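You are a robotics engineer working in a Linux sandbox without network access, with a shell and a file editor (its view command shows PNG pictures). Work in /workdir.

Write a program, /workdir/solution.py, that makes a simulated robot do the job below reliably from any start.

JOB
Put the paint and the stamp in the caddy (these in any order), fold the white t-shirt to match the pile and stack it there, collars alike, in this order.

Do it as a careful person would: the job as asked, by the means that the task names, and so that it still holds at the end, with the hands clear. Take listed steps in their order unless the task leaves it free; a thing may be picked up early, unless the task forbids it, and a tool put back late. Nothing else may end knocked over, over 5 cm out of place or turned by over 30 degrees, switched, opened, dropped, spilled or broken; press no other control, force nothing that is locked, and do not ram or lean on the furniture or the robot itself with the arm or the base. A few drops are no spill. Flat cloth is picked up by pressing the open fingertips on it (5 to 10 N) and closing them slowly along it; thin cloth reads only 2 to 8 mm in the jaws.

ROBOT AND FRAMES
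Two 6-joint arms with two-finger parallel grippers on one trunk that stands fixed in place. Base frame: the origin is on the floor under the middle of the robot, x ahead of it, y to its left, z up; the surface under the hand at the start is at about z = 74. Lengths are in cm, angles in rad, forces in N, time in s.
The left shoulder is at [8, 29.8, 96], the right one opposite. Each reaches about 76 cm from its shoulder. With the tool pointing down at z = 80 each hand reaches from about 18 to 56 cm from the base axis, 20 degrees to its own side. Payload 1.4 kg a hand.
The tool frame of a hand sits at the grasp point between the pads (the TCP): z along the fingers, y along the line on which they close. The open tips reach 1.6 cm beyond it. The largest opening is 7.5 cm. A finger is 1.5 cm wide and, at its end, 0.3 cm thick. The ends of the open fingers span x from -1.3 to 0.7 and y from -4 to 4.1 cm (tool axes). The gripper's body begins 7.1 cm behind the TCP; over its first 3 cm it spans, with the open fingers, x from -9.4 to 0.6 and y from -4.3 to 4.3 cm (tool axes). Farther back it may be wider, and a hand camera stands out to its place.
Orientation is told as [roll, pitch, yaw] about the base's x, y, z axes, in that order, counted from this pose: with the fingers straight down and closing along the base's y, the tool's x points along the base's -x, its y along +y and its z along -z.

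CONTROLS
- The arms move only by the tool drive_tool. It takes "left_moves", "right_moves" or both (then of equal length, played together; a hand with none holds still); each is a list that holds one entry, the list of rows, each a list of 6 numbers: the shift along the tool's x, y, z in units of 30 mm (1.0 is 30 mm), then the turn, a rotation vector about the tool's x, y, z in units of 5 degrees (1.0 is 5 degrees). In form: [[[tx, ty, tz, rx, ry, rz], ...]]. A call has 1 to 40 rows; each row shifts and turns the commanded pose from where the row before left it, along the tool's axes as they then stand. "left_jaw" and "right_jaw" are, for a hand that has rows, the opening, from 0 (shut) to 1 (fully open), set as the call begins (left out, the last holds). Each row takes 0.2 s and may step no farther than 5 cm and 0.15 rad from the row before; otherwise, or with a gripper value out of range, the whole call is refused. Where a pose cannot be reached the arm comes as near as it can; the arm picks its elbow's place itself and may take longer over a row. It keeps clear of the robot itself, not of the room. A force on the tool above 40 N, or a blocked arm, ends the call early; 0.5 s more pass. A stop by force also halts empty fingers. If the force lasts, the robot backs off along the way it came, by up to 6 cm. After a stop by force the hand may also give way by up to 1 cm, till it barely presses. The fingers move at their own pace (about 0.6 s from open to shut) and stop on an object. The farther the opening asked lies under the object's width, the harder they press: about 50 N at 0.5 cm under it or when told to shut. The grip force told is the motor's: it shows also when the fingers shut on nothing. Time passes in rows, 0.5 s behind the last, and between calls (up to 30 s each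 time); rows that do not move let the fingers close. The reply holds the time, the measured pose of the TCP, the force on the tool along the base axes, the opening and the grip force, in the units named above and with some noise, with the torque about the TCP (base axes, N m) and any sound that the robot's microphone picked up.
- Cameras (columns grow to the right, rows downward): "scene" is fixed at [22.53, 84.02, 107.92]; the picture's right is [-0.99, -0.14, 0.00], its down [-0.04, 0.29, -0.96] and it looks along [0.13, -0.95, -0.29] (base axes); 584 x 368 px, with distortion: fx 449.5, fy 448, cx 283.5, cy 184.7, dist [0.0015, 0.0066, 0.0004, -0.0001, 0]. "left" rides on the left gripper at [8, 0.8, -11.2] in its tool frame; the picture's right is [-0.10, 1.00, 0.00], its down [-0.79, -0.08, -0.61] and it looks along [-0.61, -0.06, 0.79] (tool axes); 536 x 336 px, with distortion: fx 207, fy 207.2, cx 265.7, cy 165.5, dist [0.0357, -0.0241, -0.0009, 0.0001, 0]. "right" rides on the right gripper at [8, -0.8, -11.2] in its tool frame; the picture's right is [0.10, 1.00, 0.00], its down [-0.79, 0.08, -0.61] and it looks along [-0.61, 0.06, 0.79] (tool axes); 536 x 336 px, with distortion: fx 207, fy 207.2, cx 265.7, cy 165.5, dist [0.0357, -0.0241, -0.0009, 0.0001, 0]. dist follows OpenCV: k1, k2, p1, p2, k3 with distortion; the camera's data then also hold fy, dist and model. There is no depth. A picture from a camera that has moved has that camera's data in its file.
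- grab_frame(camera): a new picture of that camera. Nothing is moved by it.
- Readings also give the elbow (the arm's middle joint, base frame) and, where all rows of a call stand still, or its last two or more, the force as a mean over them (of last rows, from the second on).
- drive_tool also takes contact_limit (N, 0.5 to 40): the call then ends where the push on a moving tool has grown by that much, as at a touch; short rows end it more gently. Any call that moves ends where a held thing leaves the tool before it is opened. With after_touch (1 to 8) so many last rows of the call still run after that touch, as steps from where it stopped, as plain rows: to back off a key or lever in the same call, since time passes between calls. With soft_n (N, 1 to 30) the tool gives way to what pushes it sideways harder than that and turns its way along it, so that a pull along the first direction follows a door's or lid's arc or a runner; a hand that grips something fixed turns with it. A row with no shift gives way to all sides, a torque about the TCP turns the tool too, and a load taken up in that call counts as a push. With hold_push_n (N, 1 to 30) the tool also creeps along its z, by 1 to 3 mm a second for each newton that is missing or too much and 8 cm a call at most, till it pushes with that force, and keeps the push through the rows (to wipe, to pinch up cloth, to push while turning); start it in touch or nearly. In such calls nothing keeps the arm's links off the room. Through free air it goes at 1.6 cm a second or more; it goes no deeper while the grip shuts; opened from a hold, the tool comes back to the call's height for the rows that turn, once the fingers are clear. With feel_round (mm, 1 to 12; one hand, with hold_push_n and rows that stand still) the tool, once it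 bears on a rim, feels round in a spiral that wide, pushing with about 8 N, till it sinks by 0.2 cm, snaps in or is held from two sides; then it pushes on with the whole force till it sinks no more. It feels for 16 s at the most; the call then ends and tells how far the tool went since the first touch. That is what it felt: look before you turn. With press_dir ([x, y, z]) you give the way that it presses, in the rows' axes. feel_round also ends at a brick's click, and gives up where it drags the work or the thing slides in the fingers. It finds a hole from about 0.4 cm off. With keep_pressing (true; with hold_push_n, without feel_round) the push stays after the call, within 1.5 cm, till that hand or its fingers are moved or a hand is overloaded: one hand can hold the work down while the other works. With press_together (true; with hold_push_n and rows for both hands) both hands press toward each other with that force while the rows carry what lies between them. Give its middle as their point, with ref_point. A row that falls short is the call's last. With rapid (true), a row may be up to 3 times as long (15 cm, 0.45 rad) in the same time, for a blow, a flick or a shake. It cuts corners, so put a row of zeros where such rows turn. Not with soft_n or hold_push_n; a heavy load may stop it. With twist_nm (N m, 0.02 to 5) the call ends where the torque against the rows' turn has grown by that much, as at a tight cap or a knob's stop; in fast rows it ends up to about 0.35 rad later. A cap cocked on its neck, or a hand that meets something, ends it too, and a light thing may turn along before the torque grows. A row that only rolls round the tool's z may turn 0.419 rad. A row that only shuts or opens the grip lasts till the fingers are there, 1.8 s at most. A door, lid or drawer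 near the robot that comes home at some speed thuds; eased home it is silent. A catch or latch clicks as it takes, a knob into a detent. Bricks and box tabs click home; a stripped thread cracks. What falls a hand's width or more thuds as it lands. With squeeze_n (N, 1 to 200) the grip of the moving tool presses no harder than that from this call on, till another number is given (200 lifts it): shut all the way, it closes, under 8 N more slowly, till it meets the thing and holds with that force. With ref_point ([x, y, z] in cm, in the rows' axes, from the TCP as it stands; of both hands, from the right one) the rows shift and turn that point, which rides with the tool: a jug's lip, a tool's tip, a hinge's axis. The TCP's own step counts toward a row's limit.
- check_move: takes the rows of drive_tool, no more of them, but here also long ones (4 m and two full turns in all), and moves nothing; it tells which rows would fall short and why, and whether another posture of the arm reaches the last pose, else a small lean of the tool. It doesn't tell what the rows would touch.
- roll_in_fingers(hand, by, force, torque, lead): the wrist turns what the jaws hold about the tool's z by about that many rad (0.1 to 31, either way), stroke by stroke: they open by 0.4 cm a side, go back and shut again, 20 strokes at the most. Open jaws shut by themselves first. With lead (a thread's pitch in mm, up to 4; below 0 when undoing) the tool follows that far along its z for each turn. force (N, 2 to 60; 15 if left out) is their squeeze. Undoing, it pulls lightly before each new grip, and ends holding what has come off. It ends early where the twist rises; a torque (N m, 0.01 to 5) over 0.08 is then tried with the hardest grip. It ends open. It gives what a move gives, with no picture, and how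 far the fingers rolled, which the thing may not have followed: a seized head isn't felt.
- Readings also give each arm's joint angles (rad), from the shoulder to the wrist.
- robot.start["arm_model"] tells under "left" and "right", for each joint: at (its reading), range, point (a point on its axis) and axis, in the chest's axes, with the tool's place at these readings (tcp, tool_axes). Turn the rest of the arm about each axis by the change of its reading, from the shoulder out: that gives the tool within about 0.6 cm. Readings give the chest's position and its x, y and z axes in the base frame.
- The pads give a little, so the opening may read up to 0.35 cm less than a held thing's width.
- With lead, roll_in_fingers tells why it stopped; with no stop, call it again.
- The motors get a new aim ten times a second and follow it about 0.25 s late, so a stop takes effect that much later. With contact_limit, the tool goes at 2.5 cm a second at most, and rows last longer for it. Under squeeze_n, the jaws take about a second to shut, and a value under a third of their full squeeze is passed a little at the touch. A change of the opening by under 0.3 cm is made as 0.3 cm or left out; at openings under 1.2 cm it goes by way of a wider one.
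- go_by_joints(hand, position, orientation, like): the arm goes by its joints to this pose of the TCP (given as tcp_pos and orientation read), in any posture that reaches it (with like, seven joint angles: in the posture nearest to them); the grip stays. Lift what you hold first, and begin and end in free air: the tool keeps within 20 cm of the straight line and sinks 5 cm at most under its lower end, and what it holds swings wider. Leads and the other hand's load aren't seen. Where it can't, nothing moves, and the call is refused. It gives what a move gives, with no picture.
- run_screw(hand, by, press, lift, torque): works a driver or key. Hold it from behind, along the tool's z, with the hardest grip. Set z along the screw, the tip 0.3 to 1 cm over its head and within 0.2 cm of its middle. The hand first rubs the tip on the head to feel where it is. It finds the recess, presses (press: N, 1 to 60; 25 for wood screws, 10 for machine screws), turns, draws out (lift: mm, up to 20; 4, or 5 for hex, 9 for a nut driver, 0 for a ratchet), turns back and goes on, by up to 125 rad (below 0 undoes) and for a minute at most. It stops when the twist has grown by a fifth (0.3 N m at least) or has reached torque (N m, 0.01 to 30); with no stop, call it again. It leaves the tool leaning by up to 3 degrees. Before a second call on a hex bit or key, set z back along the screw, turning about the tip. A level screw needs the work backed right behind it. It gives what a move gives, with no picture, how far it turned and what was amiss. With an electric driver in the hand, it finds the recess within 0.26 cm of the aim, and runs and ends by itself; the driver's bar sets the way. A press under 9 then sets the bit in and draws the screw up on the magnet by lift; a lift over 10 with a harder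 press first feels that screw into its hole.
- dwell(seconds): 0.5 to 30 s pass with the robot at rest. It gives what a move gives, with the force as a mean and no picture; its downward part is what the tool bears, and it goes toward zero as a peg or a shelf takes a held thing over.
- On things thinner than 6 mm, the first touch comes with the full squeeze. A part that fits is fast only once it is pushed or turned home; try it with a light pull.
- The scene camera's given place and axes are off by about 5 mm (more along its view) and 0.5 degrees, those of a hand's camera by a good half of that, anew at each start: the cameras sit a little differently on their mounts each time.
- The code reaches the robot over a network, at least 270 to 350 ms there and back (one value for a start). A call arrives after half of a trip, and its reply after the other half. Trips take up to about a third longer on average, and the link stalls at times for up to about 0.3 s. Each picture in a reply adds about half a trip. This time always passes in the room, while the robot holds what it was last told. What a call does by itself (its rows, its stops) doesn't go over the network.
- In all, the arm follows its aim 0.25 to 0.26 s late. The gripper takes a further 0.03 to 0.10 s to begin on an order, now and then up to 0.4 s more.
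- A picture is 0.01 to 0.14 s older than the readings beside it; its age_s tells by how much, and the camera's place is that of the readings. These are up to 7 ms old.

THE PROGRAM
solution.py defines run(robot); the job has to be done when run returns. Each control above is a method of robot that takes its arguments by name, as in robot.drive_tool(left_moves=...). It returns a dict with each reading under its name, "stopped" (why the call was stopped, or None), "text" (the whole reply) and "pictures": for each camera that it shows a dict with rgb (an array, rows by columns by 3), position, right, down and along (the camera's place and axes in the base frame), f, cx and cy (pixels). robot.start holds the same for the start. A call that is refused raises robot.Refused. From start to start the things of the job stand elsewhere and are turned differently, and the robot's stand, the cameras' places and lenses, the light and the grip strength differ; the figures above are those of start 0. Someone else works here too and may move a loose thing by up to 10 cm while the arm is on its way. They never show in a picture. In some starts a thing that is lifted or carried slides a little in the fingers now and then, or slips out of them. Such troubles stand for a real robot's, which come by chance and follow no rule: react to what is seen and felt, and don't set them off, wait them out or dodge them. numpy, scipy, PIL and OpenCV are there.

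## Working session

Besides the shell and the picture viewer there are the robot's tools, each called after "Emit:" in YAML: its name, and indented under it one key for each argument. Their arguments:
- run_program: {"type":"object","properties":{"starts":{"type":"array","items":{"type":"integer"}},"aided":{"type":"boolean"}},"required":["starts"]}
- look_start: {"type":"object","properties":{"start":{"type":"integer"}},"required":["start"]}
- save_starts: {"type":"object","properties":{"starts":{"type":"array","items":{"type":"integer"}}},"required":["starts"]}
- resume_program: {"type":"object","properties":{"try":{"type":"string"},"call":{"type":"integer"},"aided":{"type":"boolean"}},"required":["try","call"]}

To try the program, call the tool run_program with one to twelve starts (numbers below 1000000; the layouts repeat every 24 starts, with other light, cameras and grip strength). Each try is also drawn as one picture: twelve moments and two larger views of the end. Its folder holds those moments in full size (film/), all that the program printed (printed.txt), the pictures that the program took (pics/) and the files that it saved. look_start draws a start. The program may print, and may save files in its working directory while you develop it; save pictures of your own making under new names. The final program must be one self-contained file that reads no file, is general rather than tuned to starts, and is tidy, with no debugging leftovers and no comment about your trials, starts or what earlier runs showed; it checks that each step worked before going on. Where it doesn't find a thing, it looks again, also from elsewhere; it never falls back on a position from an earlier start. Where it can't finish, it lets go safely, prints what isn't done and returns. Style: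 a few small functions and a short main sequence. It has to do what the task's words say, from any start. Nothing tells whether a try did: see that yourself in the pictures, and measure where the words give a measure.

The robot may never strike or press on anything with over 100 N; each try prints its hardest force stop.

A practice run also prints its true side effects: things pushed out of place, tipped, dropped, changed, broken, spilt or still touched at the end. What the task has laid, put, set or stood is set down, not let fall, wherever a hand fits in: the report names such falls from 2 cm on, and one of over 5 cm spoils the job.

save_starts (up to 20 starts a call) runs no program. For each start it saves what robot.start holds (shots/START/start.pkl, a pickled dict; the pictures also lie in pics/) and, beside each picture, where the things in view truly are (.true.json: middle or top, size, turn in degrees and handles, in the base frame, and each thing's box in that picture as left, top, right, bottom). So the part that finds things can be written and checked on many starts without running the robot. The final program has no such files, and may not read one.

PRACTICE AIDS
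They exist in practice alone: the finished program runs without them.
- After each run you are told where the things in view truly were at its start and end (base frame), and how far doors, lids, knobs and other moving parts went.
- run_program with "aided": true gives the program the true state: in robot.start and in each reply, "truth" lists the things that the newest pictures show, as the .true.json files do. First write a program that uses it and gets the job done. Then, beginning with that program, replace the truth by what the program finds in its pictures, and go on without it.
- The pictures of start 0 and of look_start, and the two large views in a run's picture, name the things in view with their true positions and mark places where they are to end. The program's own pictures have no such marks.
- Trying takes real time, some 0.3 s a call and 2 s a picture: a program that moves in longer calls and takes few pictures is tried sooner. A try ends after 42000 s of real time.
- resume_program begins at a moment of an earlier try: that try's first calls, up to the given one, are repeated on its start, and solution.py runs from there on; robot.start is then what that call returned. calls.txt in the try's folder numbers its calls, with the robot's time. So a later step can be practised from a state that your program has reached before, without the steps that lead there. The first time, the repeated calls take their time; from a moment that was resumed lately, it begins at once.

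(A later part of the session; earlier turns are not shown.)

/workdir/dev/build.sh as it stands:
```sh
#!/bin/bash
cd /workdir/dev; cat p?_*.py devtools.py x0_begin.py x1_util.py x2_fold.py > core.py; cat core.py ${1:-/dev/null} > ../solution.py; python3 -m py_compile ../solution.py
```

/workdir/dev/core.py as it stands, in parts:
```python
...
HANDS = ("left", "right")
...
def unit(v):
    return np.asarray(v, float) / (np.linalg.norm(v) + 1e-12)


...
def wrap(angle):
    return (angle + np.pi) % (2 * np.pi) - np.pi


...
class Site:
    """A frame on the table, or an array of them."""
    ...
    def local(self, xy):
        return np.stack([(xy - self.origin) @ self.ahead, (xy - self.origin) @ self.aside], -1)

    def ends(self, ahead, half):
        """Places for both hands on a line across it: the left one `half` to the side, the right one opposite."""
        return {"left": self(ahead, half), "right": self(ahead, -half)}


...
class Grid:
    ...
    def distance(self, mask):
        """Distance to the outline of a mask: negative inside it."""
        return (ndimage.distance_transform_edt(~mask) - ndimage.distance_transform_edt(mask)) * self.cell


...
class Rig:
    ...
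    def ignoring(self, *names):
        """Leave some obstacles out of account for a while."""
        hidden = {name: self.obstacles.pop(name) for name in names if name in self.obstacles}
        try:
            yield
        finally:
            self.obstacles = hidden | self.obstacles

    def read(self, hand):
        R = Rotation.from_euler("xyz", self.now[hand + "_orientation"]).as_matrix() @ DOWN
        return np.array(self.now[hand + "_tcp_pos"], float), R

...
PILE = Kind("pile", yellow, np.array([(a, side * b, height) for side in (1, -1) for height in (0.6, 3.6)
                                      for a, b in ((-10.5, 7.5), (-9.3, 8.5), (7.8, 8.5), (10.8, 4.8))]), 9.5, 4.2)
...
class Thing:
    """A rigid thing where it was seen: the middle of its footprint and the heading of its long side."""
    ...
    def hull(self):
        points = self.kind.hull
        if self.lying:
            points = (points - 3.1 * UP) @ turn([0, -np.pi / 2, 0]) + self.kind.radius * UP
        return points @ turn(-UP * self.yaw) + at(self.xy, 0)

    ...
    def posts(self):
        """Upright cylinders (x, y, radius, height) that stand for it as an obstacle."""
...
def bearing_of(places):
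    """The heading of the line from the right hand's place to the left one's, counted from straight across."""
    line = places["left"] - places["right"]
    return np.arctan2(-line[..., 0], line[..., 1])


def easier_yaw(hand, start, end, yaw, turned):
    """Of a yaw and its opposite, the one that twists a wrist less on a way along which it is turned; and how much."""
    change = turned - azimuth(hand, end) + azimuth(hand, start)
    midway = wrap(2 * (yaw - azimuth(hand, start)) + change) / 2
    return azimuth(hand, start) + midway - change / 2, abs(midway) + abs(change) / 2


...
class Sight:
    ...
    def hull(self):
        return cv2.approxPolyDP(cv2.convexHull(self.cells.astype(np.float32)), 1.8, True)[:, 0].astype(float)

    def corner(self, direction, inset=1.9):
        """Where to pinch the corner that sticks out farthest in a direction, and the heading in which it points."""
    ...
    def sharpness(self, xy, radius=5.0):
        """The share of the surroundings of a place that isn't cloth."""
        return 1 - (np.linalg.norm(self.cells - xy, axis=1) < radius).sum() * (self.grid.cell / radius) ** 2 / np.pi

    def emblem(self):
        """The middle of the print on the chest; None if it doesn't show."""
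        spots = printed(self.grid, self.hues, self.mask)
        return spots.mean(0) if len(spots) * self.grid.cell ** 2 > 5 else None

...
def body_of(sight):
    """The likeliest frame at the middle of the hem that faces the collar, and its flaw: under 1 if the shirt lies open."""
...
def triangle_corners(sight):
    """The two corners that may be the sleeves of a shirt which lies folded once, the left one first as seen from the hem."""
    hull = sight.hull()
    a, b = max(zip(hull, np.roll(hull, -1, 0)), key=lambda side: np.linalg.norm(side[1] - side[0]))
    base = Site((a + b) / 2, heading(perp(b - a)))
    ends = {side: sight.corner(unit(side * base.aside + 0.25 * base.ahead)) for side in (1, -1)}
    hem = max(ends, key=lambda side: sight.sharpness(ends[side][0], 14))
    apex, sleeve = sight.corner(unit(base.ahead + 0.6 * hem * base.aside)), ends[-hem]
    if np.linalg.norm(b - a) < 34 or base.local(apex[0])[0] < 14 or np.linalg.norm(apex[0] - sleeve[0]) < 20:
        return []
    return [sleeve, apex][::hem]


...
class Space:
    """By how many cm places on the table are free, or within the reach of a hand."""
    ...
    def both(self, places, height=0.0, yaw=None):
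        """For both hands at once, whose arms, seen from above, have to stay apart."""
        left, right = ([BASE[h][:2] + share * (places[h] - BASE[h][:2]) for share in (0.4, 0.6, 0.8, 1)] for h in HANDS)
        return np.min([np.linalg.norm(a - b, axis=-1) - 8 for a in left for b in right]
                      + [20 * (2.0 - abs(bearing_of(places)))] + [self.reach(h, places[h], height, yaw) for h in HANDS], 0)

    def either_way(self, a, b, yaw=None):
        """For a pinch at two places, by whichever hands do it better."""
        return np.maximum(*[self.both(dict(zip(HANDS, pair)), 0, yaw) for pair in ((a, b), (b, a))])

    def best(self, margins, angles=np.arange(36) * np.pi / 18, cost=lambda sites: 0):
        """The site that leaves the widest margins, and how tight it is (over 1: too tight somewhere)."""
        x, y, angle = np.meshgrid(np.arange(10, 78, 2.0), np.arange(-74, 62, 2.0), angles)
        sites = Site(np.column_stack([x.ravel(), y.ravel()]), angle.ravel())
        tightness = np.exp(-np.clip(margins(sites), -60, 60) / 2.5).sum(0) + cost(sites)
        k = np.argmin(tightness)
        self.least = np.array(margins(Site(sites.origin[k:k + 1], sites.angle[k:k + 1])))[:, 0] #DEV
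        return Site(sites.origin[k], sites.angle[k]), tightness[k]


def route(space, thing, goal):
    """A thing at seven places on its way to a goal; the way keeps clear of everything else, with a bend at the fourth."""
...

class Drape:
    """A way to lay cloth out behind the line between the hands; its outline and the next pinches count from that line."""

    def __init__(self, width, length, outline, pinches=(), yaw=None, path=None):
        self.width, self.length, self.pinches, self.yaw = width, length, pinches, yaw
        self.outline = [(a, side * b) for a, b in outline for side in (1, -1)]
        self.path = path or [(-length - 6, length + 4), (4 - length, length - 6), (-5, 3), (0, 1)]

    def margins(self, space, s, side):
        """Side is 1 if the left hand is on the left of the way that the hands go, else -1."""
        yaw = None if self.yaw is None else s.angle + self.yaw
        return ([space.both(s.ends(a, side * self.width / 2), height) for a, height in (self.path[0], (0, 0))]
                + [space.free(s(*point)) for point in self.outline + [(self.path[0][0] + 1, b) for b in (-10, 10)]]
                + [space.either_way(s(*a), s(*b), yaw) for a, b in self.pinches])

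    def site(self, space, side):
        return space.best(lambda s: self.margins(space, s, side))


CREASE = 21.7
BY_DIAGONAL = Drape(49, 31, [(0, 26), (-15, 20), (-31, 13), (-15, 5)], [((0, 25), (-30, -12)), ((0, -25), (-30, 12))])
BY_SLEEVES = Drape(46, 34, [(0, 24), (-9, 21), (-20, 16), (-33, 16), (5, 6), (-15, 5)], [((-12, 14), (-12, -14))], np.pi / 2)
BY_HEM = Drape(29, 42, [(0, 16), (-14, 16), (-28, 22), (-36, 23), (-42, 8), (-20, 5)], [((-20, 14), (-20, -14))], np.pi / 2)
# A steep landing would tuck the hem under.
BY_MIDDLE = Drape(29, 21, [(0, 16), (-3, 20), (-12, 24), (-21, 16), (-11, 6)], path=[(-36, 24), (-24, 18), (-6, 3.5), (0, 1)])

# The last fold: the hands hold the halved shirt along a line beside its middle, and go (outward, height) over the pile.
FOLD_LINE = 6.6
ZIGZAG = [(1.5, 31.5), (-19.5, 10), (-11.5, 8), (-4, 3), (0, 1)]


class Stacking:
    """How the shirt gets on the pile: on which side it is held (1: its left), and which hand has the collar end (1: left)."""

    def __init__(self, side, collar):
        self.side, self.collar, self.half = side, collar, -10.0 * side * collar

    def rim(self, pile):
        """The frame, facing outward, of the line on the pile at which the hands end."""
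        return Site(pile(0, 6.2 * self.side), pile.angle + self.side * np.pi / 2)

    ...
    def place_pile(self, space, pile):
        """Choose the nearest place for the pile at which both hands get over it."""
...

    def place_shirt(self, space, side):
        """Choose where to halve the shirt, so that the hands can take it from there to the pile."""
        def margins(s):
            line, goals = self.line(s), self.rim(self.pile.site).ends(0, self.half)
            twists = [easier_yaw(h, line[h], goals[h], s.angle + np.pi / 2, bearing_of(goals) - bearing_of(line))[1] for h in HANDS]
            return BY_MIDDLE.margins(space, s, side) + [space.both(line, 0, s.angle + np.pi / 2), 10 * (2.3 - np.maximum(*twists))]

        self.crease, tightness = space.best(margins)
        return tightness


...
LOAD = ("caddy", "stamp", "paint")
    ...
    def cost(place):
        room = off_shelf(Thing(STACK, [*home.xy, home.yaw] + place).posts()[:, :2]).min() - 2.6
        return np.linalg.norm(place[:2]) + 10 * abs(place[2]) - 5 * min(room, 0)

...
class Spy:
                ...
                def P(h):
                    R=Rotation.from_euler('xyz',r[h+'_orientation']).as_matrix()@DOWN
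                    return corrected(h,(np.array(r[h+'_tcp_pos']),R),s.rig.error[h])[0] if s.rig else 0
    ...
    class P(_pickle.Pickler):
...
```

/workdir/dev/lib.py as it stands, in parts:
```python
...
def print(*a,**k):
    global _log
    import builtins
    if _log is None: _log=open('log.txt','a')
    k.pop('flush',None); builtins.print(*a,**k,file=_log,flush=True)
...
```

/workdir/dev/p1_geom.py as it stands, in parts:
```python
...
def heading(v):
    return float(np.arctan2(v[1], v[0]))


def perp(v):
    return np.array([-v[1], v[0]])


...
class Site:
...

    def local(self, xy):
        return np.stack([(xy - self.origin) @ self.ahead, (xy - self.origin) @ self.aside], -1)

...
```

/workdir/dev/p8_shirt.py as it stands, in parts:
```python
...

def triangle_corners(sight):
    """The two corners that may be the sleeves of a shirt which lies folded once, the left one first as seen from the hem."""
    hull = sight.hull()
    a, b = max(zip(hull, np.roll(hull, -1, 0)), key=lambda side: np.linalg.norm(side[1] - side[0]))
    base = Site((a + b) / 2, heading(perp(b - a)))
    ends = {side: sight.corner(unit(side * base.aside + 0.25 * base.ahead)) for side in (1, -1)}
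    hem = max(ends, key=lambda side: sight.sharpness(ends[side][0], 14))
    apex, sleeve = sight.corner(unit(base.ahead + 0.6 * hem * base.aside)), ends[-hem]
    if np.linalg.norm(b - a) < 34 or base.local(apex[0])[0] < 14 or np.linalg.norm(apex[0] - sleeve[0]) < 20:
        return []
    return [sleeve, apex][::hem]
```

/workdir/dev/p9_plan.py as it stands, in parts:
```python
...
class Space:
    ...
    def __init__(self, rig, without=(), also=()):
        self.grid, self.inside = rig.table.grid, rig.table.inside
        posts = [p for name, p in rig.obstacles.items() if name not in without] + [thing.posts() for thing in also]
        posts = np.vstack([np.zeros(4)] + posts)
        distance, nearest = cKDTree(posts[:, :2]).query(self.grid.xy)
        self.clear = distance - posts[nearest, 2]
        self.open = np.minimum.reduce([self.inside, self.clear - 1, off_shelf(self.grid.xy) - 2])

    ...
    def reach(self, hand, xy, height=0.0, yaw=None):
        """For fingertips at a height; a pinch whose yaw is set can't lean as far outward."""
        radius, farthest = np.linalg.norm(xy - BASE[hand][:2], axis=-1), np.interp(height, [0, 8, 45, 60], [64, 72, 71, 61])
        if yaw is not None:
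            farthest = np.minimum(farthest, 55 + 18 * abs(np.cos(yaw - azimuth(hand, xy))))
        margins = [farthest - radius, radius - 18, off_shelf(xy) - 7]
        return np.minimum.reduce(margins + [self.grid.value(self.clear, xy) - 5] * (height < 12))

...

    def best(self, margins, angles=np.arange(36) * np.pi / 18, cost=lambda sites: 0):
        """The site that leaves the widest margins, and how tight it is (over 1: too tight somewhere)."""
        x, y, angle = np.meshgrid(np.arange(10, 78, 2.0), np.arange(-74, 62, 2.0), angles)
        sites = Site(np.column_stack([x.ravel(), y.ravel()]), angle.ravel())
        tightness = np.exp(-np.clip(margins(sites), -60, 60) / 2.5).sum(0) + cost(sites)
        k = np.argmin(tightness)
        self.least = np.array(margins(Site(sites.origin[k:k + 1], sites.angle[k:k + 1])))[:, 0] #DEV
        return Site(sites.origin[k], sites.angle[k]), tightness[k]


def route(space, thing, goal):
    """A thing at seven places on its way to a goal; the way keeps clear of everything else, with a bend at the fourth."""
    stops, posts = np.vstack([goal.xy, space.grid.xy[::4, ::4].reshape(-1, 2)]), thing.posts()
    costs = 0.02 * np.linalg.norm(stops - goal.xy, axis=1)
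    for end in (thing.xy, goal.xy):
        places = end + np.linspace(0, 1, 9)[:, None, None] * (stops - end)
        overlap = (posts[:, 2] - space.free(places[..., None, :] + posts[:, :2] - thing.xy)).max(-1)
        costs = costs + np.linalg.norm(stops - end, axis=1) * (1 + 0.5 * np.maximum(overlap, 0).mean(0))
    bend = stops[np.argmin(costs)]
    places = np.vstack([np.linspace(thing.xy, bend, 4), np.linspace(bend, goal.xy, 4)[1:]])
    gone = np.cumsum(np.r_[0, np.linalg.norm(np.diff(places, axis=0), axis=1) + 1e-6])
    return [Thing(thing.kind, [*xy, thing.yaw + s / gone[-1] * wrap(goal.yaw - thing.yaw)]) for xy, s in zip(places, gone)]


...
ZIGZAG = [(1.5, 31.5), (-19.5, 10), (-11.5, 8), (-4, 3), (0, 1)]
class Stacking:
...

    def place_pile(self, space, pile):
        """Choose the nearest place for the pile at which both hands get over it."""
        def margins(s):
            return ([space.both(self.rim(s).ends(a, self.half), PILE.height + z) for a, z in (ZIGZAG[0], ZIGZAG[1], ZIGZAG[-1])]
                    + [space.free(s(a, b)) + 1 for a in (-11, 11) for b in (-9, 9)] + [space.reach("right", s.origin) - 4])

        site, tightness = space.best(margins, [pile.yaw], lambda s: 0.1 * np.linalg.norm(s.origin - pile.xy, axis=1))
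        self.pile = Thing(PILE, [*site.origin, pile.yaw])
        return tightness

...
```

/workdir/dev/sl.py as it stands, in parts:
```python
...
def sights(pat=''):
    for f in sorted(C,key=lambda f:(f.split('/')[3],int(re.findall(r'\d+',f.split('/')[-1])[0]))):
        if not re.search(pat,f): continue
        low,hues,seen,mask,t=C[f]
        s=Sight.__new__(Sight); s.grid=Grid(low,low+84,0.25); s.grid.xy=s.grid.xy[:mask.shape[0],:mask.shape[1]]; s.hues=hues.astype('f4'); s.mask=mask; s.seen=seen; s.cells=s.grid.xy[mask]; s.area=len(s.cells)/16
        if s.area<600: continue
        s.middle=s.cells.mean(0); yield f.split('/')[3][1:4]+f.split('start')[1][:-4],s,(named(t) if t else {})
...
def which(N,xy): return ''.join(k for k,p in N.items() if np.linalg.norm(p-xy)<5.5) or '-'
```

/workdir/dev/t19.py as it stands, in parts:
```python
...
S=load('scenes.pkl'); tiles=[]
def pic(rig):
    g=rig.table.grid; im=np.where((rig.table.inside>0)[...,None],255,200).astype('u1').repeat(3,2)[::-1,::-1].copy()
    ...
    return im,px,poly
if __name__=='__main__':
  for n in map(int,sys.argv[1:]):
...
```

```bash
cd /workdir/dev; cat > ed.py <<'E'
def sub(f,a,b,n=1):
    s=open(f).read(); assert s.count(a)>=1,(f,a[:60]); open(f,'w').write(s.replace(a,b) if n==0 else s.replace(a,b,n))
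def cut(f,start,end,new):
    s=open(f).read(); i=s.index(start); j=s.index(end,i) if end else len(s); open(f,'w').write(s[:i]+new+s[j:])
E
python3 - <<'E'
from ed import *
cut('p8_shirt.py','    ends = {side: sight.corner(unit(side * base.aside + 0.25','    if np.linalg.norm(b - a) < 34','''    tops, ends = ({side: sight.corner(unit(side * base.aside + lead * base.ahead)) for side in (1, -1)} for lead in (1.7, 0.25))
    hem = max(ends, key=lambda side: base.local(tops[side][0])[0] + 10 * sight.sharpness(ends[side][0], 14))
    apex, sleeve = tops[hem], ends[-hem]
''')
cut('p9_plan.py','    def either_way','    def best','')
cut('p9_plan.py','class Drape:','# The last fold','''class Drape:
    """A way to lay cloth out behind the line between the hands.

    Its outline is given as (ahead, half width), the next pinches as (ahead, aside) for both hands, all from that line.
    A side is 1 if the left hand is on the left of the way that the hands go, else -1.
    """

    def __init__(self, width, outline, pinches=(), yaw=None, path=None, widest=58):
        self.width, self.widest, self.pinches, self.yaw, self.length = width, widest, pinches, yaw, -outline[0][0]
        self.path = path or [(-self.length - 6, self.length + 4), (4 - self.length, self.length - 6), (-5, 3), (0, 1)]
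        aheads, halves = np.transpose([(self.path[0][0] + 1, 10)] + outline)
        self.rows = [[(a, b) for b in np.linspace(-1, 1, 7) * np.interp(a, aheads, halves)] for a in np.linspace(aheads[0], aheads[-1], 7)]

    def covers(self, site):
        return [site(*point) for row in self.rows for point in row]

    def margins(self, space, s, side):
        yaw = None if self.yaw is None else s.angle + self.yaw
        return ([space.both(s.ends(a, side * self.width / 2), height) for a, height in (self.path[0], (0, 0))]
                + [np.min([space.free(s(*point)) for point in row], 0) for row in self.rows]
                + [space.both({h: s(a, side * b) for h, (a, b) in zip(HANDS, pair)}, 0, yaw) for pair in self.pinches])

    def place(self, space, cost=lambda sites, side: 0):
        """The best site, how tight it is, and the side."""
        return min(((*space.best(lambda s: self.margins(space, s, side), cost=lambda s: cost(s, side)), side) for side in (1, -1)),
                   key=lambda option: option[1])


CREASE = 21.7
BY_DIAGONAL = Drape(49, [(-31, 13), (-15, 20), (0, 26)], [((0, 25), (-30, -12)), ((-30, 12), (0, -25))])
BY_SLEEVES = Drape(46, [(-34, 16), (-20, 16), (-9, 21), (0, 24)], [((-12, 14), (-12, -14))], np.pi / 2)
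TO_SWAP = Drape(39, [(-34, 16), (-12, 16), (0, 21)], [((0, -19), (0, 19))], widest=40)
BY_HEM = Drape(29, [(-42, 8), (-36, 23), (-28, 22), (-14, 16), (0, 16)], [((-32, 20), (-32, -20))])
# A steep landing would tuck the hem under.
BY_MIDDLE = Drape(29, [(-21, 16), (-12, 24), (-3, 20), (1, 17)], path=[(-36, 24), (-24, 18), (-6, 3.5), (0, 1)])

''')
sub('p9_plan.py','FOLD_LINE = 6.6\nZIGZAG = [(1.5, 31.5),','FOLD_LINE = 8.0\nZIGZAG = [(2.0, 33),')
sub('p9_plan.py','Site(pile(0, 6.2 * self.side)','Site(pile(0.3, 6.7 * self.side)')
cut('p9_plan.py','    def place_shirt',None,'''    def place_shirt(self, space, side, angle):
        """Choose where to halve a shirt whose collar points at an angle, so that the hands can take it on to the pile."""
        def margins(s):
            line, goals = self.line(s), self.rim(self.pile.site).ends(0, self.half)
            twists = [easier_yaw(h, line[h], goals[h], s.angle + np.pi / 2, bearing_of(goals) - bearing_of(line))[1] for h in HANDS]
            return BY_MIDDLE.margins(space, s, side) + [space.both(line, 0, s.angle + np.pi / 2), 10 * (2.3 - np.maximum(*twists))]

        self.crease, tightness = space.best(margins, cost=lambda s: sum(wrap(s.angle + np.pi - a) ** 2 for a in (angle, self.pile.yaw)))
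        return tightness


def plan_opening(rig):
    """Where to lay the shirt by its sleeves, with its collar about as on the pile; how tight that is, and the side."""
    return BY_SLEEVES.place(Space(rig), lambda s, side: wrap(s.angle - rig.things[PILE].yaw) ** 2)


def plan_stacking(rig, side, angle):
    """The best way to the pile for a shirt that was laid open with a side and its collar at an angle."""
    pile, space = rig.things[PILE], Space(rig, without=["pile"])
    plans = [Stacking(*signs) for signs in product((1, -1), repeat=2)]
    for plan in plans:
        plan.tightness = plan.place_pile(space, pile)
        plan.passed = route(space, pile, plan.pile)
        plan.dev = [plan.tightness, space.least.min()] #DEV
        free = Space(rig, also=plan.passed)
        plan.tightness += plan.place_shirt(free, -side, angle)
        plan.dev += [plan.tightness - plan.dev[0], free.least.min(), free.least.argmin(), plan.passed[3].xy] #DEV
    rig.dev = plans #DEV
    return min(plans, key=lambda plan: plan.tightness)


def workplace(rig):
    """How tight the whole folding is as things stand, and the places on the table that it takes up."""
    cuffs, tightness, side = plan_opening(rig)
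    plan = plan_stacking(rig, side, cuffs.angle)
    used = BY_SLEEVES.covers(cuffs) + BY_MIDDLE.covers(plan.crease) + [post[:2] for pile in plan.passed for post in pile.posts()]
    rig.dev2 = [cuffs, side, plan, tightness] #DEV
    for drape in (BY_DIAGONAL, TO_SWAP):
        site, more, _ = drape.place(Space(rig))
        tightness, used = tightness + more, used + drape.covers(site)
        rig.dev2 += [site, more] #DEV
    return tightness + plan.tightness, used
''')
E
cat > t37.py <<'E'
from core import *
import core,sys,time
from t19 import pic,S
from multiprocessing import Pool
def show_plan(rig,lab):
    im,px,poly=pic(rig); t,used=workplace(rig); X,side,plan,tx,D,td,W,tw=rig.dev2
    poly(BY_SLEEVES.covers(X)[7:],(0,160,0),2); poly(BY_MIDDLE.covers(plan.crease)[14:],(0,0,0),2); poly(BY_DIAGONAL.covers(D)[7:],(200,150,255)); poly(TO_SWAP.covers(W)[7:],(255,200,150)); poly(plan.pile.hull(),(0,180,200))
    cv2.circle(im,px(plan.dev[-1]),3,(0,180,200),-1)
    for P in(plan.line(plan.crease),plan.rim(plan.pile.site).ends(0,plan.half),X.ends(0,side*23)):
        for h,col in zip(HANDS,((255,0,0),(0,0,255))): cv2.circle(im,px(P[h]),3,col,-1)
    cv2.putText(im,lab,(5,42),0,.8,(0,0,255),2)
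    return im[20:-25],f'{lab}: all {t:.1f} X {tx:.1f} a{X.angle:.1f} s{side} | held {plan.side} collar {plan.collar} Z {plan.dev[0]:.1f} ({plan.dev[1]:.0f}) Y {plan.dev[2]:.1f} ({plan.dev[3]:.0f}@{plan.dev[4]}) a{wrap(plan.crease.angle+np.pi):.1f} pile {wrap(plan.pile.yaw):.1f} | D {td:.1f} W {tw:.1f}'
def one(n):
    rig,heap=S[n]; t0=time.time(); m2=show_plan(rig,str(n))[1].split(' X')[0]
    with rig.ignoring(*LOAD): im,m=show_plan(rig,str(n))
    return im,m+f' | stay {m2} {time.time()-t0:.0f}s'
if __name__=='__main__':
    with Pool(2) as p: R=p.map(one,range(24))
    for im,m in R: print(m)
    T=[r[0] for r in R]
    cv2.imwrite('v.png',cv2.resize(np.vstack([np.hstack(T[i:i+6]) for i in range(0,24,6)]),None,fx=.7,fy=.7,interpolation=cv2.INTER_AREA))
E
./build.sh; time OMP_NUM_THREADS=1 python3 t37.py
```

```text
0: all 11.2 X 1.1 a0.0 s1 | held -1 collar 1 Z 2.7 (4) Y 2.9 (-0@9) a0.0 pile 0.4 | D 0.4 W 4.0 | stay 0: all 19.9 6s
1: all 23.4 X 1.2 a0.0 s1 | held -1 collar -1 Z 9.3 (-1) Y 1.5 (2@8) a0.0 pile 0.3 | D 0.4 W 11.0 | stay 1: all 30.8 6s
2: all 12.1 X 1.0 a0.0 s1 | held -1 collar 1 Z 3.8 (4) Y 3.0 (-0@9) a0.0 pile 0.6 | D 0.3 W 4.0 | stay 2: all 21.4 6s
3: all 31.7 X 3.7 a0.0 s1 | held -1 collar -1 Z 4.5 (3) Y 9.5 (-4@8) a-0.7 pile -1.2 | D 1.7 W 12.3 | stay 3: all 46.3 6s
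4: all 12.0 X 1.1 a0.0 s1 | held -1 collar 1 Z 3.5 (4) Y 3.1 (-0@9) a0.0 pile 0.6 | D 0.3 W 4.0 | stay 4: all 30.8 6s
5: all 36.3 X 2.9 a0.0 s1 | held 1 collar -1 Z 5.2 (3) Y 14.2 (-4@1) a0.0 pile -0.7 | D 1.7 W 12.3 | stay 5: all 55.4 6s
6: all 12.4 X 0.7 a0.0 s1 | held -1 collar 1 Z 4.5 (4) Y 2.9 (-1@9) a0.0 pile 0.3 | D 0.2 W 4.0 | stay 6: all 18.2 6s
7: all 52.9 X 5.0 a0.2 s1 | held 1 collar -1 Z 3.3 (3) Y 15.5 (-4@1) a0.2 pile -1.0 | D 2.7 W 26.4 | stay 7: all 64.8 6s
8: all 12.4 X 0.6 a0.0 s1 | held -1 collar -1 Z 5.2 (3) Y 2.3 (1@9) a-0.5 pile -0.2 | D 0.2 W 4.0 | stay 8: all 21.9 6s
9: all 12.0 X 0.6 a0.0 s1 | held -1 collar 1 Z 4.7 (2) Y 2.5 (-1@9) a0.0 pile -0.2 | D 0.2 W 4.0 | stay 9: all 21.3 6s
10: all 11.2 X 0.6 a0.0 s1 | held -1 collar 1 Z 3.8 (3) Y 2.4 (-1@9) a0.0 pile 0.2 | D 0.3 W 4.0 | stay 10: all 24.0 6s
11: all 11.5 X 0.6 a0.0 s1 | held -1 collar 1 Z 4.2 (3) Y 2.4 (-1@9) a0.0 pile -0.0 | D 0.2 W 4.0 | stay 11: all 19.1 6s
12: all 9.7 X 1.2 a0.0 s1 | held -1 collar -1 Z 2.4 (2) Y 1.3 (2@9) a-0.3 pile -0.4 | D 0.8 W 4.0 | stay 12: all 17.4 6s
13: all 11.9 X 0.6 a0.0 s1 | held -1 collar 1 Z 5.0 (3) Y 2.0 (-0@9) a0.0 pile -0.0 | D 0.2 W 4.0 | stay 13: all 19.2 6s
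14: all 12.4 X 0.7 a0.0 s1 | held -1 collar 1 Z 4.6 (4) Y 2.9 (-1@9) a0.0 pile 0.3 | D 0.2 W 4.0 | stay 14: all 19.0 6s
15: all 14.4 X 0.9 a0.0 s1 | held -1 collar 1 Z 4.5 (4) Y 3.4 (-1@9) a0.0 pile 0.5 | D 0.3 W 5.3 | stay 15: all 21.3 6s
16: all 11.7 X 0.6 a0.0 s1 | held -1 collar 1 Z 3.9 (4) Y 2.8 (-1@9) a0.0 pile 0.2 | D 0.3 W 4.0 | stay 16: all 18.3 6s
17: all 11.7 X 0.9 a0.0 s1 | held -1 collar 1 Z 3.6 (4) Y 2.9 (-1@9) a0.0 pile 0.5 | D 0.3 W 4.0 | stay 17: all 18.7 6s
18: all 11.7 X 1.5 a0.0 s1 | held -1 collar -1 Z 2.4 (3) Y 2.7 (-0@9) a-0.3 pile -0.2 | D 1.1 W 4.0 | stay 18: all 29.8 6s
19: all 13.3 X 1.9 a0.0 s1 | held -1 collar 1 Z 1.6 (5) Y 3.5 (-1@9) a0.0 pile 0.3 | D 1.1 W 5.3 | stay 19: all 30.7 6s
20: all 11.1 X 0.6 a0.0 s1 | held -1 collar 1 Z 3.1 (4) Y 2.8 (-1@9) a0.0 pile 0.1 | D 0.5 W 4.0 | stay 20: all 20.4 6s
21: all 63.0 X 4.3 a0.2 s1 | held 1 collar -1 Z 6.4 (1) Y 19.7 (-4@1) a0.2 pile -0.6 | D 2.9 W 29.6 | stay 21: all 83.8 6s
22: all 36.5 X 2.7 a0.0 s1 | held 1 collar -1 Z 5.3 (1) Y 14.7 (-3@0) a-0.5 pile -0.6 | D 1.6 W 12.2 | stay 22: all 53.4 6s
23: all 13.2 X 0.7 a0.0 s1 | held -1 collar 1 Z 4.1 (3) Y 2.6 (-1@9) a0.0 pile -0.0 | D 0.3 W 5.5 | stay 23: all 26.0 6s
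real	1m12.801s
user	2m19.813s
sys	0m3.171s
```

View /workdir/dev/v.png

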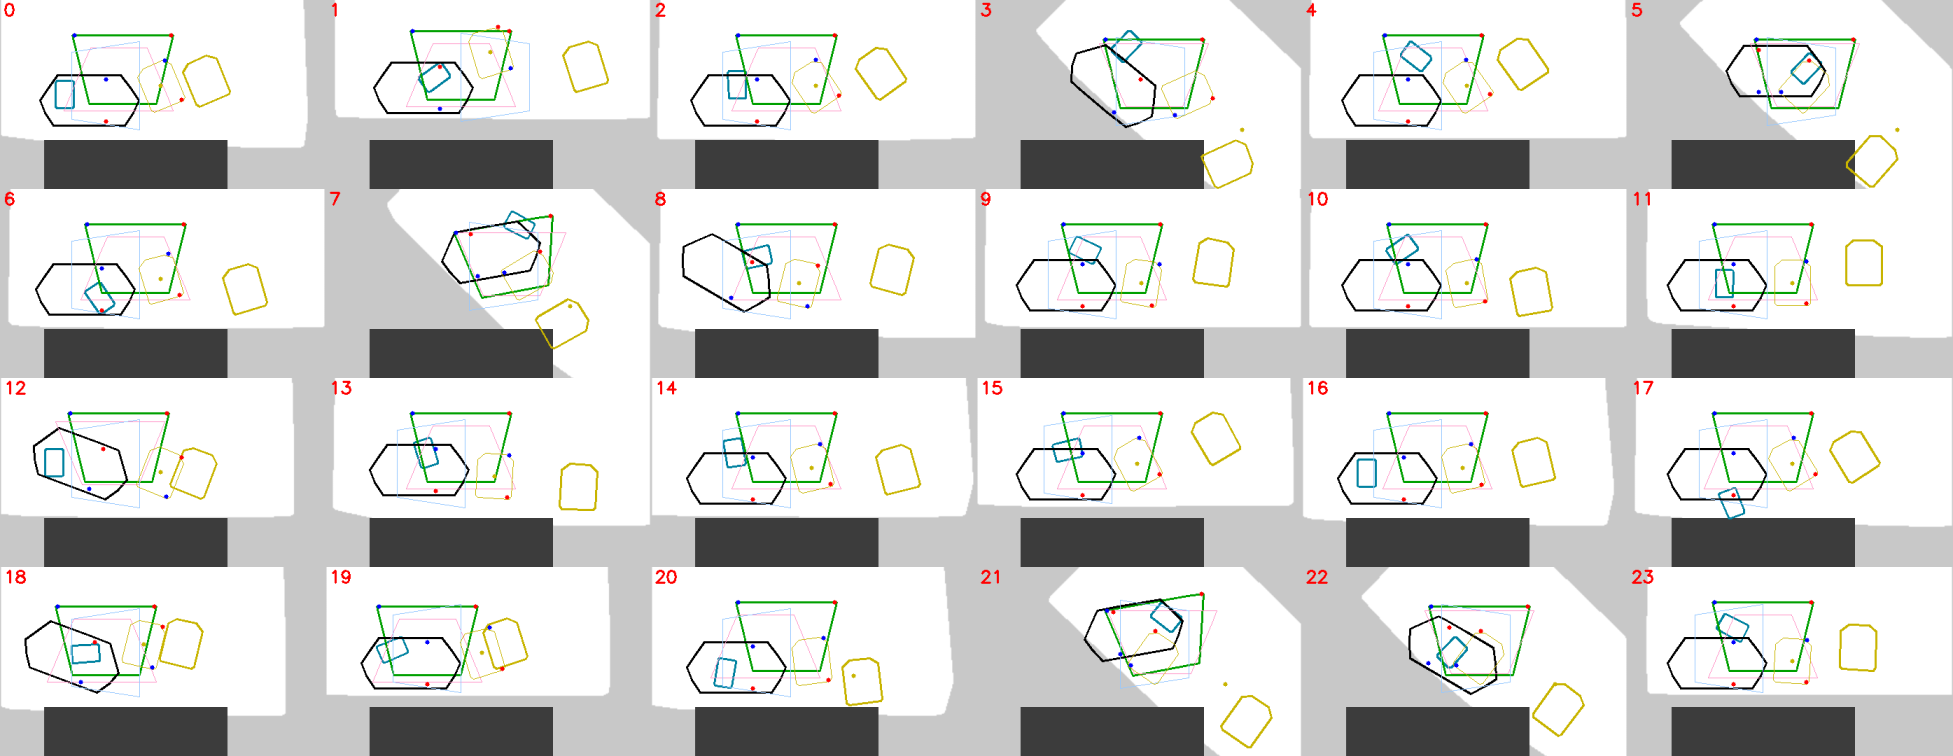

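```bash
cd /workdir/runs; for n in 52 53 55 56 57 58 60 61 65; do echo "== $n"; grep -h "^gap\|^TRUTH o\|^spread" 035_start$n/log.txt | awk '/^gap/{g=sprintf("%.1f/%.1f",$2,$3)} /^spread/{s=$0} /^TRUTH/{print $2, g, substr(s,8,22); g="";s=""}' | tr '\n' '|'; echo; done
```

```text
== 52
o106  |o159  |o210 53.2/49.2 [30.  0.] 3.14 -1 0.27|o231 37.0/34.2 [66.  0.] 0.0 1.0 0.82|o255 46.3/42.2 [32.  0.] 3.14 -1.0 0.|o281 30.5/27.0 [26.  0.] 3.14 -1.0 1.|
== 53
o114  |o156 44.7/41.6 [ 62. -20.] 0.0 1 1.71|o180  |o211 47.1/43.2 [ 62. -20.] 0.0 1 1.71|o232 37.0/33.4 [ 30. -32.] 3.32 -1.0 |o255 30.0/27.1 [ 30. -32.] 3.32 -1.0 |o303 50.5/46.8 [ 62. -20.] 0.0 1 1.71|o328 47.5/43.2 [ 30. -32.] 3.32 -1.0 |
== 55
o197  |o240 47.4/43.2 [ 62. -22.] 0.0 1 2.76|o261 37.0/32.4 [ 32. -34.] 3.32 -1.0 |o286 34.0/29.8 [ 32. -40.] 3.84 -1.0 |o315 47.0/43.8 [ 62. -22.] 0.0 1 2.76|o337 40.5/37.9 [ 32. -34.] 3.32 -1.0 |o363  |o395 51.5/48.4 [ 62. -22.] 0.0 1 2.76|
== 56
o107  |o178 49.1/46.0 [30. -4.] 3.14 -1 0.30|o202 42.3/39.2 [66.  0.] 0.0 1.0 0.61|o230  |o273 54.5/51.3 [30. -4.] 3.14 -1 0.30|o298 47.5/44.6 [66.  0.] 0.0 1.0 0.61|
== 57
o127  |o201 41.0/38.3 [30.  0.] 3.14 -1 0.25|o227 43.7/39.2 [66.  0.] 0.0 1.0 0.61|o251  |o300 50.4/47.4 [30.  0.] 3.14 -1 0.25|o326 51.0/47.8 [66.  0.] 0.0 1.0 0.61|
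== 58
o107  |o167 50.8/46.5 [30.  0.] 3.14 -1 0.31|o191 43.2/40.4 [66.  0.] 0.0 1.0 0.61|o215 33.5/30.4 [30.  0.] 3.14 -1.0 0.|o251 53.7/49.9 [30.  0.] 3.14 -1 0.31|o274 45.4/41.2 [66.  0.] 0.0 1.0 0.61|o302  |o348 48.9/45.3 [30.  0.] 3.14 -1 0.31|o369 49.6/46.5 [30.  0.] 3.14 -1.0 0.|o388 50.3/46.9 [30.  0.] 3.14 -1.0 0.|o434 49.1/46.0 [30.  0.] 3.14 -1 0.31|o455 50.4/47.0 [30.  0.] 3.14 -1.0 0.|o476 51.0/47.7 [30.  0.] 3.14 -1.0 0.|o509 48.7/46.0 [30.  0.] 3.14 -1 0.31|
== 60
o106  |o184  [64.  8.] 0.0 1 0.7890|o220 52.9/49.5 [64.  8.] 0.0 1 0.7890|o244 46.0/42.7 [28. 16.] 3.14 -1.0 0.|o281  |o315 54.7/51.5 [64.  8.] 0.0 1 0.7890|o337 53.6/50.5 [28. 16.] 3.14 -1.0 0.|o359 30.5/27.5 [24.  6.] 3.14 -1.0 1.|
== 61
o106  |o170 49.8/45.5 [30.  0.] 3.14 -1 0.25|o191 50.1/46.4 [32.  0.] 3.14 -1.0 0.|o212 49.7/46.4 [32.  0.] 3.14 -1.0 0.|o258 51.7/48.4 [30.  0.] 3.14 -1 0.25|o285 54.2/51.2 [66.  0.] 0.0 1.0 0.61|o310 34.0/31.3 [70.  0.] 0.0 1.0 3.90|o402  |o422  |o474 57.3/53.2 [30.  0.] 3.14 -1 0.25|o499 50.8/47.9 [66.  0.] 0.0 1.0 0.61|
== 65
o130  |o178 49.7/45.1 [30.  0.] 3.14 -1 0.26|o201 50.3/45.6 [32.  0.] 3.14 -1.0 0.|o220 51.0/46.9 [32.  0.] 3.14 -1.0 0.|o281 54.1/50.2 [30.  0.] 3.14 -1 0.26|o302 46.5/43.9 [66.  0.] 0.0 1.0 0.63|o394  |o409  |o484 46.0/42.2 [30.  0.] 3.14 -1 0.27|o508 42.8/39.0 [66.  0.] 0.0 1.0 0.63|o531 36.4/32.3 [32.  0.] 3.14 -1.0 0.|o595 50.0/46.0 [30.  0.] 3.14 -1 0.27|o619 51.5/47.4 [32.  0.] 3.14 -1.0 0.|o643 52.7/48.6 [32.  0.] 3.14 -1.0 0.|
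```

```bash
cd /workdir/dev; cat > t35.py <<'E'
from sl import *
import collections
cnt=collections.defaultdict(list)
for name,s,N in sights():
    if not N: continue
    body,flaw=body_of(s); face=s.emblem() is not None
    if flaw<1.5 or s.area>1150:
        c=[s.corner(unit(k*body.aside+0.2*body.ahead)) for k in(1,-1)]; kind='body%d'%(flaw<1)
    else:
        c=triangle_corners(s); kind='tri'
    w=' '.join(which(N,p[0]) for p in c)
    cnt[kind,face,w].append(int(np.linalg.norm(c[0][0]-c[1][0])) if c else 0)
for k in sorted(cnt): print(k,sorted(cnt[k]))
E
python3 t35.py
```

```text
('body0', False, 'S s') [42]
('body0', False, 's S') [40, 42]
('body0', True, 'S s') [33, 36, 41, 42]
('body1', False, 'S s') [38, 41, 42, 45]
('body1', False, 's S') [30, 36, 36, 42, 44, 44, 44, 44, 46, 47]
('body1', True, 'S -') [37, 39]
('body1', True, 'S s') [34, 34, 35, 35, 37, 39, 40, 40, 42, 42, 42, 42, 42, 43, 43, 44, 44, 44, 45, 45, 45]
('tri', False, '- hs') [27]
('tri', False, 'H n') [29]
('tri', False, 'HS -') [30]
('tri', False, 'HS s') [32]
('tri', False, 'S -') [32, 33, 38]
('tri', False, 'S hs') [30, 31, 32, 32]
('tri', False, 'S s') [31, 33, 37, 37, 39, 41, 42, 42, 43, 43, 43, 43, 43, 43, 44, 45]
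('tri', False, 'Sn h') [31]
('tri', False, 'Sn hs') [30, 30, 30, 30, 30, 31, 31]
('tri', False, 'Sn s') [28, 29]
('tri', False, 's H') [26, 30, 32, 32]
('tri', False, 's HS') [31, 31, 31]
('tri', False, 's S') [38, 38, 38, 43, 44]
('tri', True, '') [0, 0, 0, 0, 0, 0]
('tri', True, '- S') [36, 37]
('tri', True, '- h') [33]
('tri', True, 'H n') [30, 31]
('tri', True, 'H s') [31]
('tri', True, 'S h') [31, 31, 32, 33]
('tri', True, 'Sn h') [31]
('tri', True, 'h S') [28]
('tri', True, 's H') [29, 31, 31, 31]
('tri', True, 's S') [34, 39, 40, 40, 41, 41, 42, 42, 42, 42, 43, 43, 43, 43, 43, 43, 43, 44, 44, 44, 44, 44, 45, 45, 45, 45, 45]
('tri', True, 's n') [29]
('tri', True, 'sn S') [26, 29]
```

```bash
cd /workdir/dev; python3 - <<'E'
from ed import *
cut('p8_shirt.py','def triangle_corners',None,'''def loose_corners(sight):
    """For a shirt that lies folded once: the corner that is likely a sleeve, the apex, and 1 if the first is the left one
    as seen from the hem, else -1.  None for a heap."""
    hull = sight.hull()
    a, b = max(zip(hull, np.roll(hull, -1, 0)), key=lambda side: np.linalg.norm(side[1] - side[0]))
    base = Site((a + b) / 2, heading(perp(b - a)))
    tops, ends = ({side: sight.corner(unit(side * base.aside + lead * base.ahead)) for side in (1, -1)} for lead in (1.7, 0.25))
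    hem = max(ends, key=lambda side: base.local(tops[side][0])[0] + 10 * sight.sharpness(ends[side][0], 14))
    if np.linalg.norm(b - a) > 34 and base.local(tops[hem][0])[0] > 14 and np.linalg.norm(tops[hem][0] - ends[-hem][0]) > 20:
        return ends[-hem], tops[hem], -hem
    return None
''')
cut('p9_plan.py','        distance, nearest = cKDTree','        self.open','''        distance, nearest = cKDTree(posts[:, :2]).query(self.grid.xy)
        self.clear = self.grid.distance(distance - posts[nearest, 2] < 2) + 2
''')
cut('p9_plan.py','    def best(self','def route','''    def ranked(self, margins, angles=np.arange(36) * np.pi / 18, cost=lambda sites: 0, count=1):
        """The sites that leave the widest margins, and how tight each is."""
        x, y, angle = np.meshgrid(np.arange(10, 78, 2.0), np.arange(-74, 62, 2.0), angles)
        sites = Site(np.column_stack([x.ravel(), y.ravel()]), angle.ravel())
        tight = tightness(margins(sites)).sum(0) + cost(sites)
        order = np.argsort(tight)[:count]
        return sites[order], tight[order]

    def best(self, *arguments, **options):
        sites, tight = self.ranked(*arguments, **options)
        return sites[0], tight[0]


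def tightness(margins):
    """Near 0 for a wide margin, over 1 for one that is missing."""
    return np.exp(-np.clip(margins, -60, 60) / 2.5)


''')
sub('p1_geom.py','''    def local(self, xy):''','''    def __getitem__(self, index):
        return Site(self.origin[index], self.angle[index])

    def local(self, xy):''')
cut('p9_plan.py','class Drape:','# The last fold','''class Drape:
    """A way to lay cloth out behind the line between the hands.

    Its outline is given as (ahead, half width), the next pinches as (ahead, aside) for both hands, all from that line.
    A side is 1 if the left hand is on the left of the way that the hands go, else -1.
    """

    def __init__(self, width, outline, pinches=(), yaw=None, path=None, widest=58):
        self.width, self.widest, self.pinches, self.yaw, self.length = width, widest, pinches, yaw, -outline[0][0]
        self.path = path or [(-self.length - 6, self.length + 4), (4 - self.length, self.length - 6), (-5, 3), (0, 1)]
        self.rows = [[(a, b) for b in np.linspace(-1, 1, 7) * np.interp(a, *np.transpose(outline))]
                     for a in np.linspace(-self.length, 0, 6)]

    def covers(self, site):
        return [site(*point) for row in self.rows for point in row]

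    def margins(self, space, s, side):
        yaw, start = None if self.yaw is None else s.angle + self.yaw, [(self.path[0][0], b) for b in (-12, -4, 4, 12)]
        return ([space.both(s.ends(a, side * self.width / 2), height) for a, height in (self.path[0], (0, 0))]
                + [np.min([space.free(s(*point)) for point in row], 0) for row in self.rows + [start]]
                + [space.both({h: s(a, side * b) for h, (a, b) in zip(HANDS, pair)}, 0, yaw) for pair in self.pinches])

    def place(self, space, cost=lambda sites, side: 0):
        """The best site, how tight it is, and the side."""
        return min(((*space.best(lambda s: self.margins(space, s, side), cost=lambda s: cost(s, side)), side) for side in (1, -1)),
                   key=lambda option: option[1])


CREASE = 21.7
BY_DIAGONAL = Drape(49, [(-31, 13), (-15, 20), (0, 26)], [((0, 25), (-30, -12)), ((-30, 12), (0, -25))])
BY_SLEEVES = Drape(46, [(-34, 16), (-20, 16), (-9, 21), (0, 24)], [((-12, 14), (-12, -14))], np.pi / 2)
BY_HEM = Drape(29, [(-42, 8), (-36, 23), (-28, 22), (-14, 16), (0, 16)], [((-32, 20), (-32, -20))])
# By a hem corner and the sleeve above it, for each hand that may hold the sleeve.
BY_SIDE = {h: Drape(36, [(-38, 15), (-30, 20), (0, 20)], list(permutations([(0, 17 * k), (-38, 11 * k)]))) for h, k in zip(HANDS, (1, -1))}
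# Slack, so that each hand can reach the corner that the other one held.
TO_SWAP = Drape(37, [(-24, 15), (0, 20)], [((0, -18), (0, 18))], path=[(-20, 38), (-22, 20), (-5, 3), (0, 1)], widest=38)
# A steep landing would tuck the hem under.
BY_MIDDLE = Drape(29, [(-21, 16), (-12, 22), (-3, 20), (0, 17)], path=[(-33, 23.5), (-24, 18), (-6, 3.5), (0, 1)])

''')
cut('p9_plan.py','    def place_pile','def plan_opening','''    def piles(self, space, home):
        """Places near its home at which both hands get over the pile, and how tight they are."""
        def margins(s):
            return ([space.both(self.rim(s).ends(a, self.half), PILE.height + z) for a, z in (ZIGZAG[0], ZIGZAG[1], ZIGZAG[-1])]
                    + [space.free(s(a, b)) + 1 for a in (-11, 11) for b in (-9, 9)] + [space.reach("right", s.origin) - 4])

        return space.ranked(margins, [home.yaw], lambda s: 0.1 * np.linalg.norm(s.origin - home.xy, axis=1), 120)

    def creases(self, space, side, angle, pile):
        """The same for halving a shirt whose collar points at an angle, so that the hands can take it on to the pile."""
        def margins(s):
            line, goals = self.line(s), self.rim(pile).ends(0, self.half)
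            twists = [easier_yaw(h, line[h], goals[h], s.angle + np.pi / 2, bearing_of(goals) - bearing_of(line))[1] for h in HANDS]
            return BY_MIDDLE.margins(space, s, side) + [space.both(line, 0, s.angle + np.pi / 2), 10 * (2.3 - np.maximum(*twists))]

        return space.ranked(margins, cost=lambda s: sum(wrap(s.angle + np.pi - a) ** 2 for a in (angle, pile.angle)), count=1500)

    def place(self, rig, side, angle):
        """Choose both, so that the pile doesn't meet the halved shirt on its way; return how tight that is."""
        home = rig.things[PILE]
        piles, for_pile = self.piles(Space(rig, without=["pile"]), home)
        creases, for_shirt = self.creases(Space(rig), -side, angle, piles[0])
        cloth = home.site.local(np.array(BY_MIDDLE.covers(creases)))
        gaps = [np.min([np.maximum(abs(cloth[..., 0] - a) - 11.5, abs(cloth[..., 1] - b) - 9.5) for a, b in (goal, 0.7 * goal)], (0, 1))
                for goal in home.site.local(piles.origin)]
        tight = for_pile[:, None] + for_shirt + 2 * tightness(gaps)
        i, j = np.unravel_index(np.argmin(tight), tight.shape)
        self.pile, self.crease = Thing(PILE, [*piles.origin[i], home.yaw]), creases[j]
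        self.dev = np.round([for_pile[i], for_shirt[j], gaps[i][j], i, j], 1) #DEV
        return tight[i, j]


''')
cut('p9_plan.py','def plan_stacking',None,'''def plan_stacking(rig, side, angle):
    """The best way to the pile for a shirt that was laid open with a side and its collar at an angle; how tight it is."""
    plans = [Stacking(*signs) for signs in product((1, -1), repeat=2)]
    return min(((plan, plan.place(rig, side, angle)) for plan in plans), key=lambda option: option[1])


def workplace(rig):
    """How tight the whole folding is as things stand, and the places on the table that it takes up."""
    cuffs, for_opening, side = plan_opening(rig)
    plan, for_stacking = plan_stacking(rig, side, cuffs.angle)
    tight, used = for_opening + for_stacking, BY_SLEEVES.covers(cuffs) + BY_MIDDLE.covers(plan.crease)
    used += [post[:2] for pile in route(Space(rig, without=["pile"]), rig.things[PILE], plan.pile) for post in pile.posts()]
    rig.dev2 = [cuffs, side, plan, for_opening] #DEV
    for drape in (BY_DIAGONAL, TO_SWAP):
        site, more, _ = drape.place(Space(rig))
        tight, used = tight + more, used + drape.covers(site)
        rig.dev2 += [site, more] #DEV
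    return tight, used
''')
sub('t37.py',"""    cv2.circle(im,px(plan.dev[-1]),3,(0,180,200),-1)
""","""    cv2.circle(im,px(route(Space(rig,without=['pile']),rig.things[PILE],plan.pile)[3].xy),3,(0,180,200),-1)
""")
sub('t37.py',"[7:]","",0); sub('t37.py',"[14:]","",0)
sub('t37.py',"Z {plan.dev[0]:.1f} ({plan.dev[1]:.0f}) Y {plan.dev[2]:.1f} ({plan.dev[3]:.0f}@{plan.dev[4]})","{plan.dev}")
E
./build.sh; time OMP_NUM_THREADS=1 python3 t37.py
```

```text
0: all 9.3 X 1.1 a0.0 s1 | held -1 collar 1 [  2.8   1.7   4.3   5.  162. ] a0.0 pile 0.4 | D 0.4 W 2.9 | stay 0: all 15.5 6s
1: all 16.8 X 1.4 a0.0 s1 | held -1 collar 1 [  5.9   1.9   2.2   9.  165. ] a0.0 pile 0.3 | D 0.4 W 6.3 | stay 1: all 28.7 6s
2: all 10.5 X 1.0 a0.0 s1 | held -1 collar 1 [  3.8   2.1   4.3   3.  287. ] a0.0 pile 0.6 | D 0.3 W 2.9 | stay 2: all 19.3 6s
3: all 20.5 X 4.3 a0.0 s1 | held -1 collar -1 [ 4.6  4.8  3.6  7.  25. ] a-0.7 pile -1.2 | D 2.0 W 4.4 | stay 3: all 33.9 6s
4: all 10.4 X 1.1 a0.0 s1 | held -1 collar 1 [  3.6   2.1   4.2   4.  274. ] a0.0 pile 0.6 | D 0.3 W 2.9 | stay 4: all 26.2 6s
5: all 21.8 X 3.5 a0.0 s1 | held -1 collar -1 [  6.4   4.8   2.5 109.   44. ] a-0.7 pile -0.7 | D 2.0 W 4.4 | stay 5: all 50.9 6s
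6: all 10.4 X 0.7 a0.0 s1 | held -1 collar 1 [  4.7   1.6   4.2   5.  266. ] a0.0 pile 0.3 | D 0.2 W 2.9 | stay 6: all 14.5 6s
7: all 26.8 X 5.4 a0.2 s1 | held 1 collar -1 [ 4.9  5.7  0.1 94.  19. ] a0.2 pile -1.0 | D 3.2 W 5.8 | stay 7: all 35.1 6s
8: all 10.2 X 0.7 a0.0 s1 | held -1 collar -1 [  5.4   0.8   5.5  34.  167. ] a-0.3 pile -0.2 | D 0.2 W 2.9 | stay 8: all 17.1 6s
9: all 10.1 X 0.6 a0.0 s1 | held -1 collar 1 [  5.    0.9   3.5   5.  124. ] a0.0 pile -0.2 | D 0.2 W 2.9 | stay 9: all 17.0 6s
10: all 9.6 X 0.6 a0.0 s1 | held -1 collar 1 [  3.9   1.5   4.5   5.  249. ] a0.0 pile 0.2 | D 0.3 W 2.9 | stay 10: all 16.6 6s
11: all 9.8 X 0.6 a0.0 s1 | held -1 collar 1 [  4.4   1.4   4.9   3.  240. ] a0.0 pile -0.0 | D 0.2 W 2.9 | stay 11: all 17.0 6s
12: all 8.3 X 1.2 a0.0 s1 | held -1 collar -1 [ 2.7  0.5  5.7 21.  29. ] a-0.3 pile -0.4 | D 0.8 W 2.9 | stay 12: all 11.1 6s
13: all 10.5 X 0.6 a0.0 s1 | held -1 collar 1 [  5.    1.4   5.1   0.  245. ] a0.0 pile -0.0 | D 0.2 W 2.9 | stay 13: all 18.2 6s
14: all 10.5 X 0.7 a0.0 s1 | held -1 collar 1 [  4.7   1.5   4.3   6.  264. ] a0.0 pile 0.3 | D 0.2 W 2.9 | stay 14: all 16.8 6s
15: all 12.4 X 1.0 a0.0 s1 | held -1 collar 1 [  4.7   2.    4.7  11.  273. ] a0.0 pile 0.5 | D 0.3 W 4.1 | stay 15: all 17.7 6s
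16: all 9.7 X 0.7 a0.0 s1 | held -1 collar 1 [  4.    1.5   4.4   7.  256. ] a0.0 pile 0.2 | D 0.3 W 2.9 | stay 16: all 14.8 6s
17: all 10.2 X 0.9 a0.0 s1 | held -1 collar 1 [  3.8   2.    4.6   7.  265. ] a0.0 pile 0.5 | D 0.3 W 2.9 | stay 17: all 13.1 6s
18: all 9.4 X 1.5 a0.0 s1 | held -1 collar -1 [ 3.   0.8  5.5 57.  32. ] a-0.3 pile -0.2 | D 1.1 W 2.9 | stay 18: all 32.2 6s
19: all 11.2 X 2.0 a0.0 s1 | held -1 collar 1 [ 2.   1.6  4.1 19.  24. ] a0.0 pile 0.3 | D 1.0 W 4.1 | stay 19: all 27.0 6s
20: all 9.0 X 0.7 a0.0 s1 | held -1 collar 1 [  3.5   1.1   4.2  11.  138. ] a0.0 pile 0.1 | D 0.5 W 2.9 | stay 20: all 12.8 6s
21: all 33.2 X 4.7 a0.2 s1 | held -1 collar -1 [ 7.5  9.6  0.2 89.  34. ] a-0.7 pile -0.6 | D 3.6 W 5.9 | stay 21: all 55.0 6s
22: all 22.0 X 3.3 a0.0 s1 | held -1 collar -1 [  6.4   5.2   2.6 101.   61. ] a-0.7 pile -0.6 | D 2.0 W 4.4 | stay 22: all 44.8 6s
23: all 11.3 X 0.8 a0.0 s1 | held -1 collar 1 [  4.4   1.2   3.2   6.  160. ] a0.0 pile -0.0 | D 0.3 W 4.2 | stay 23: all 19.0 6s
real	1m11.649s
user	2m18.501s
sys	0m3.018s
```

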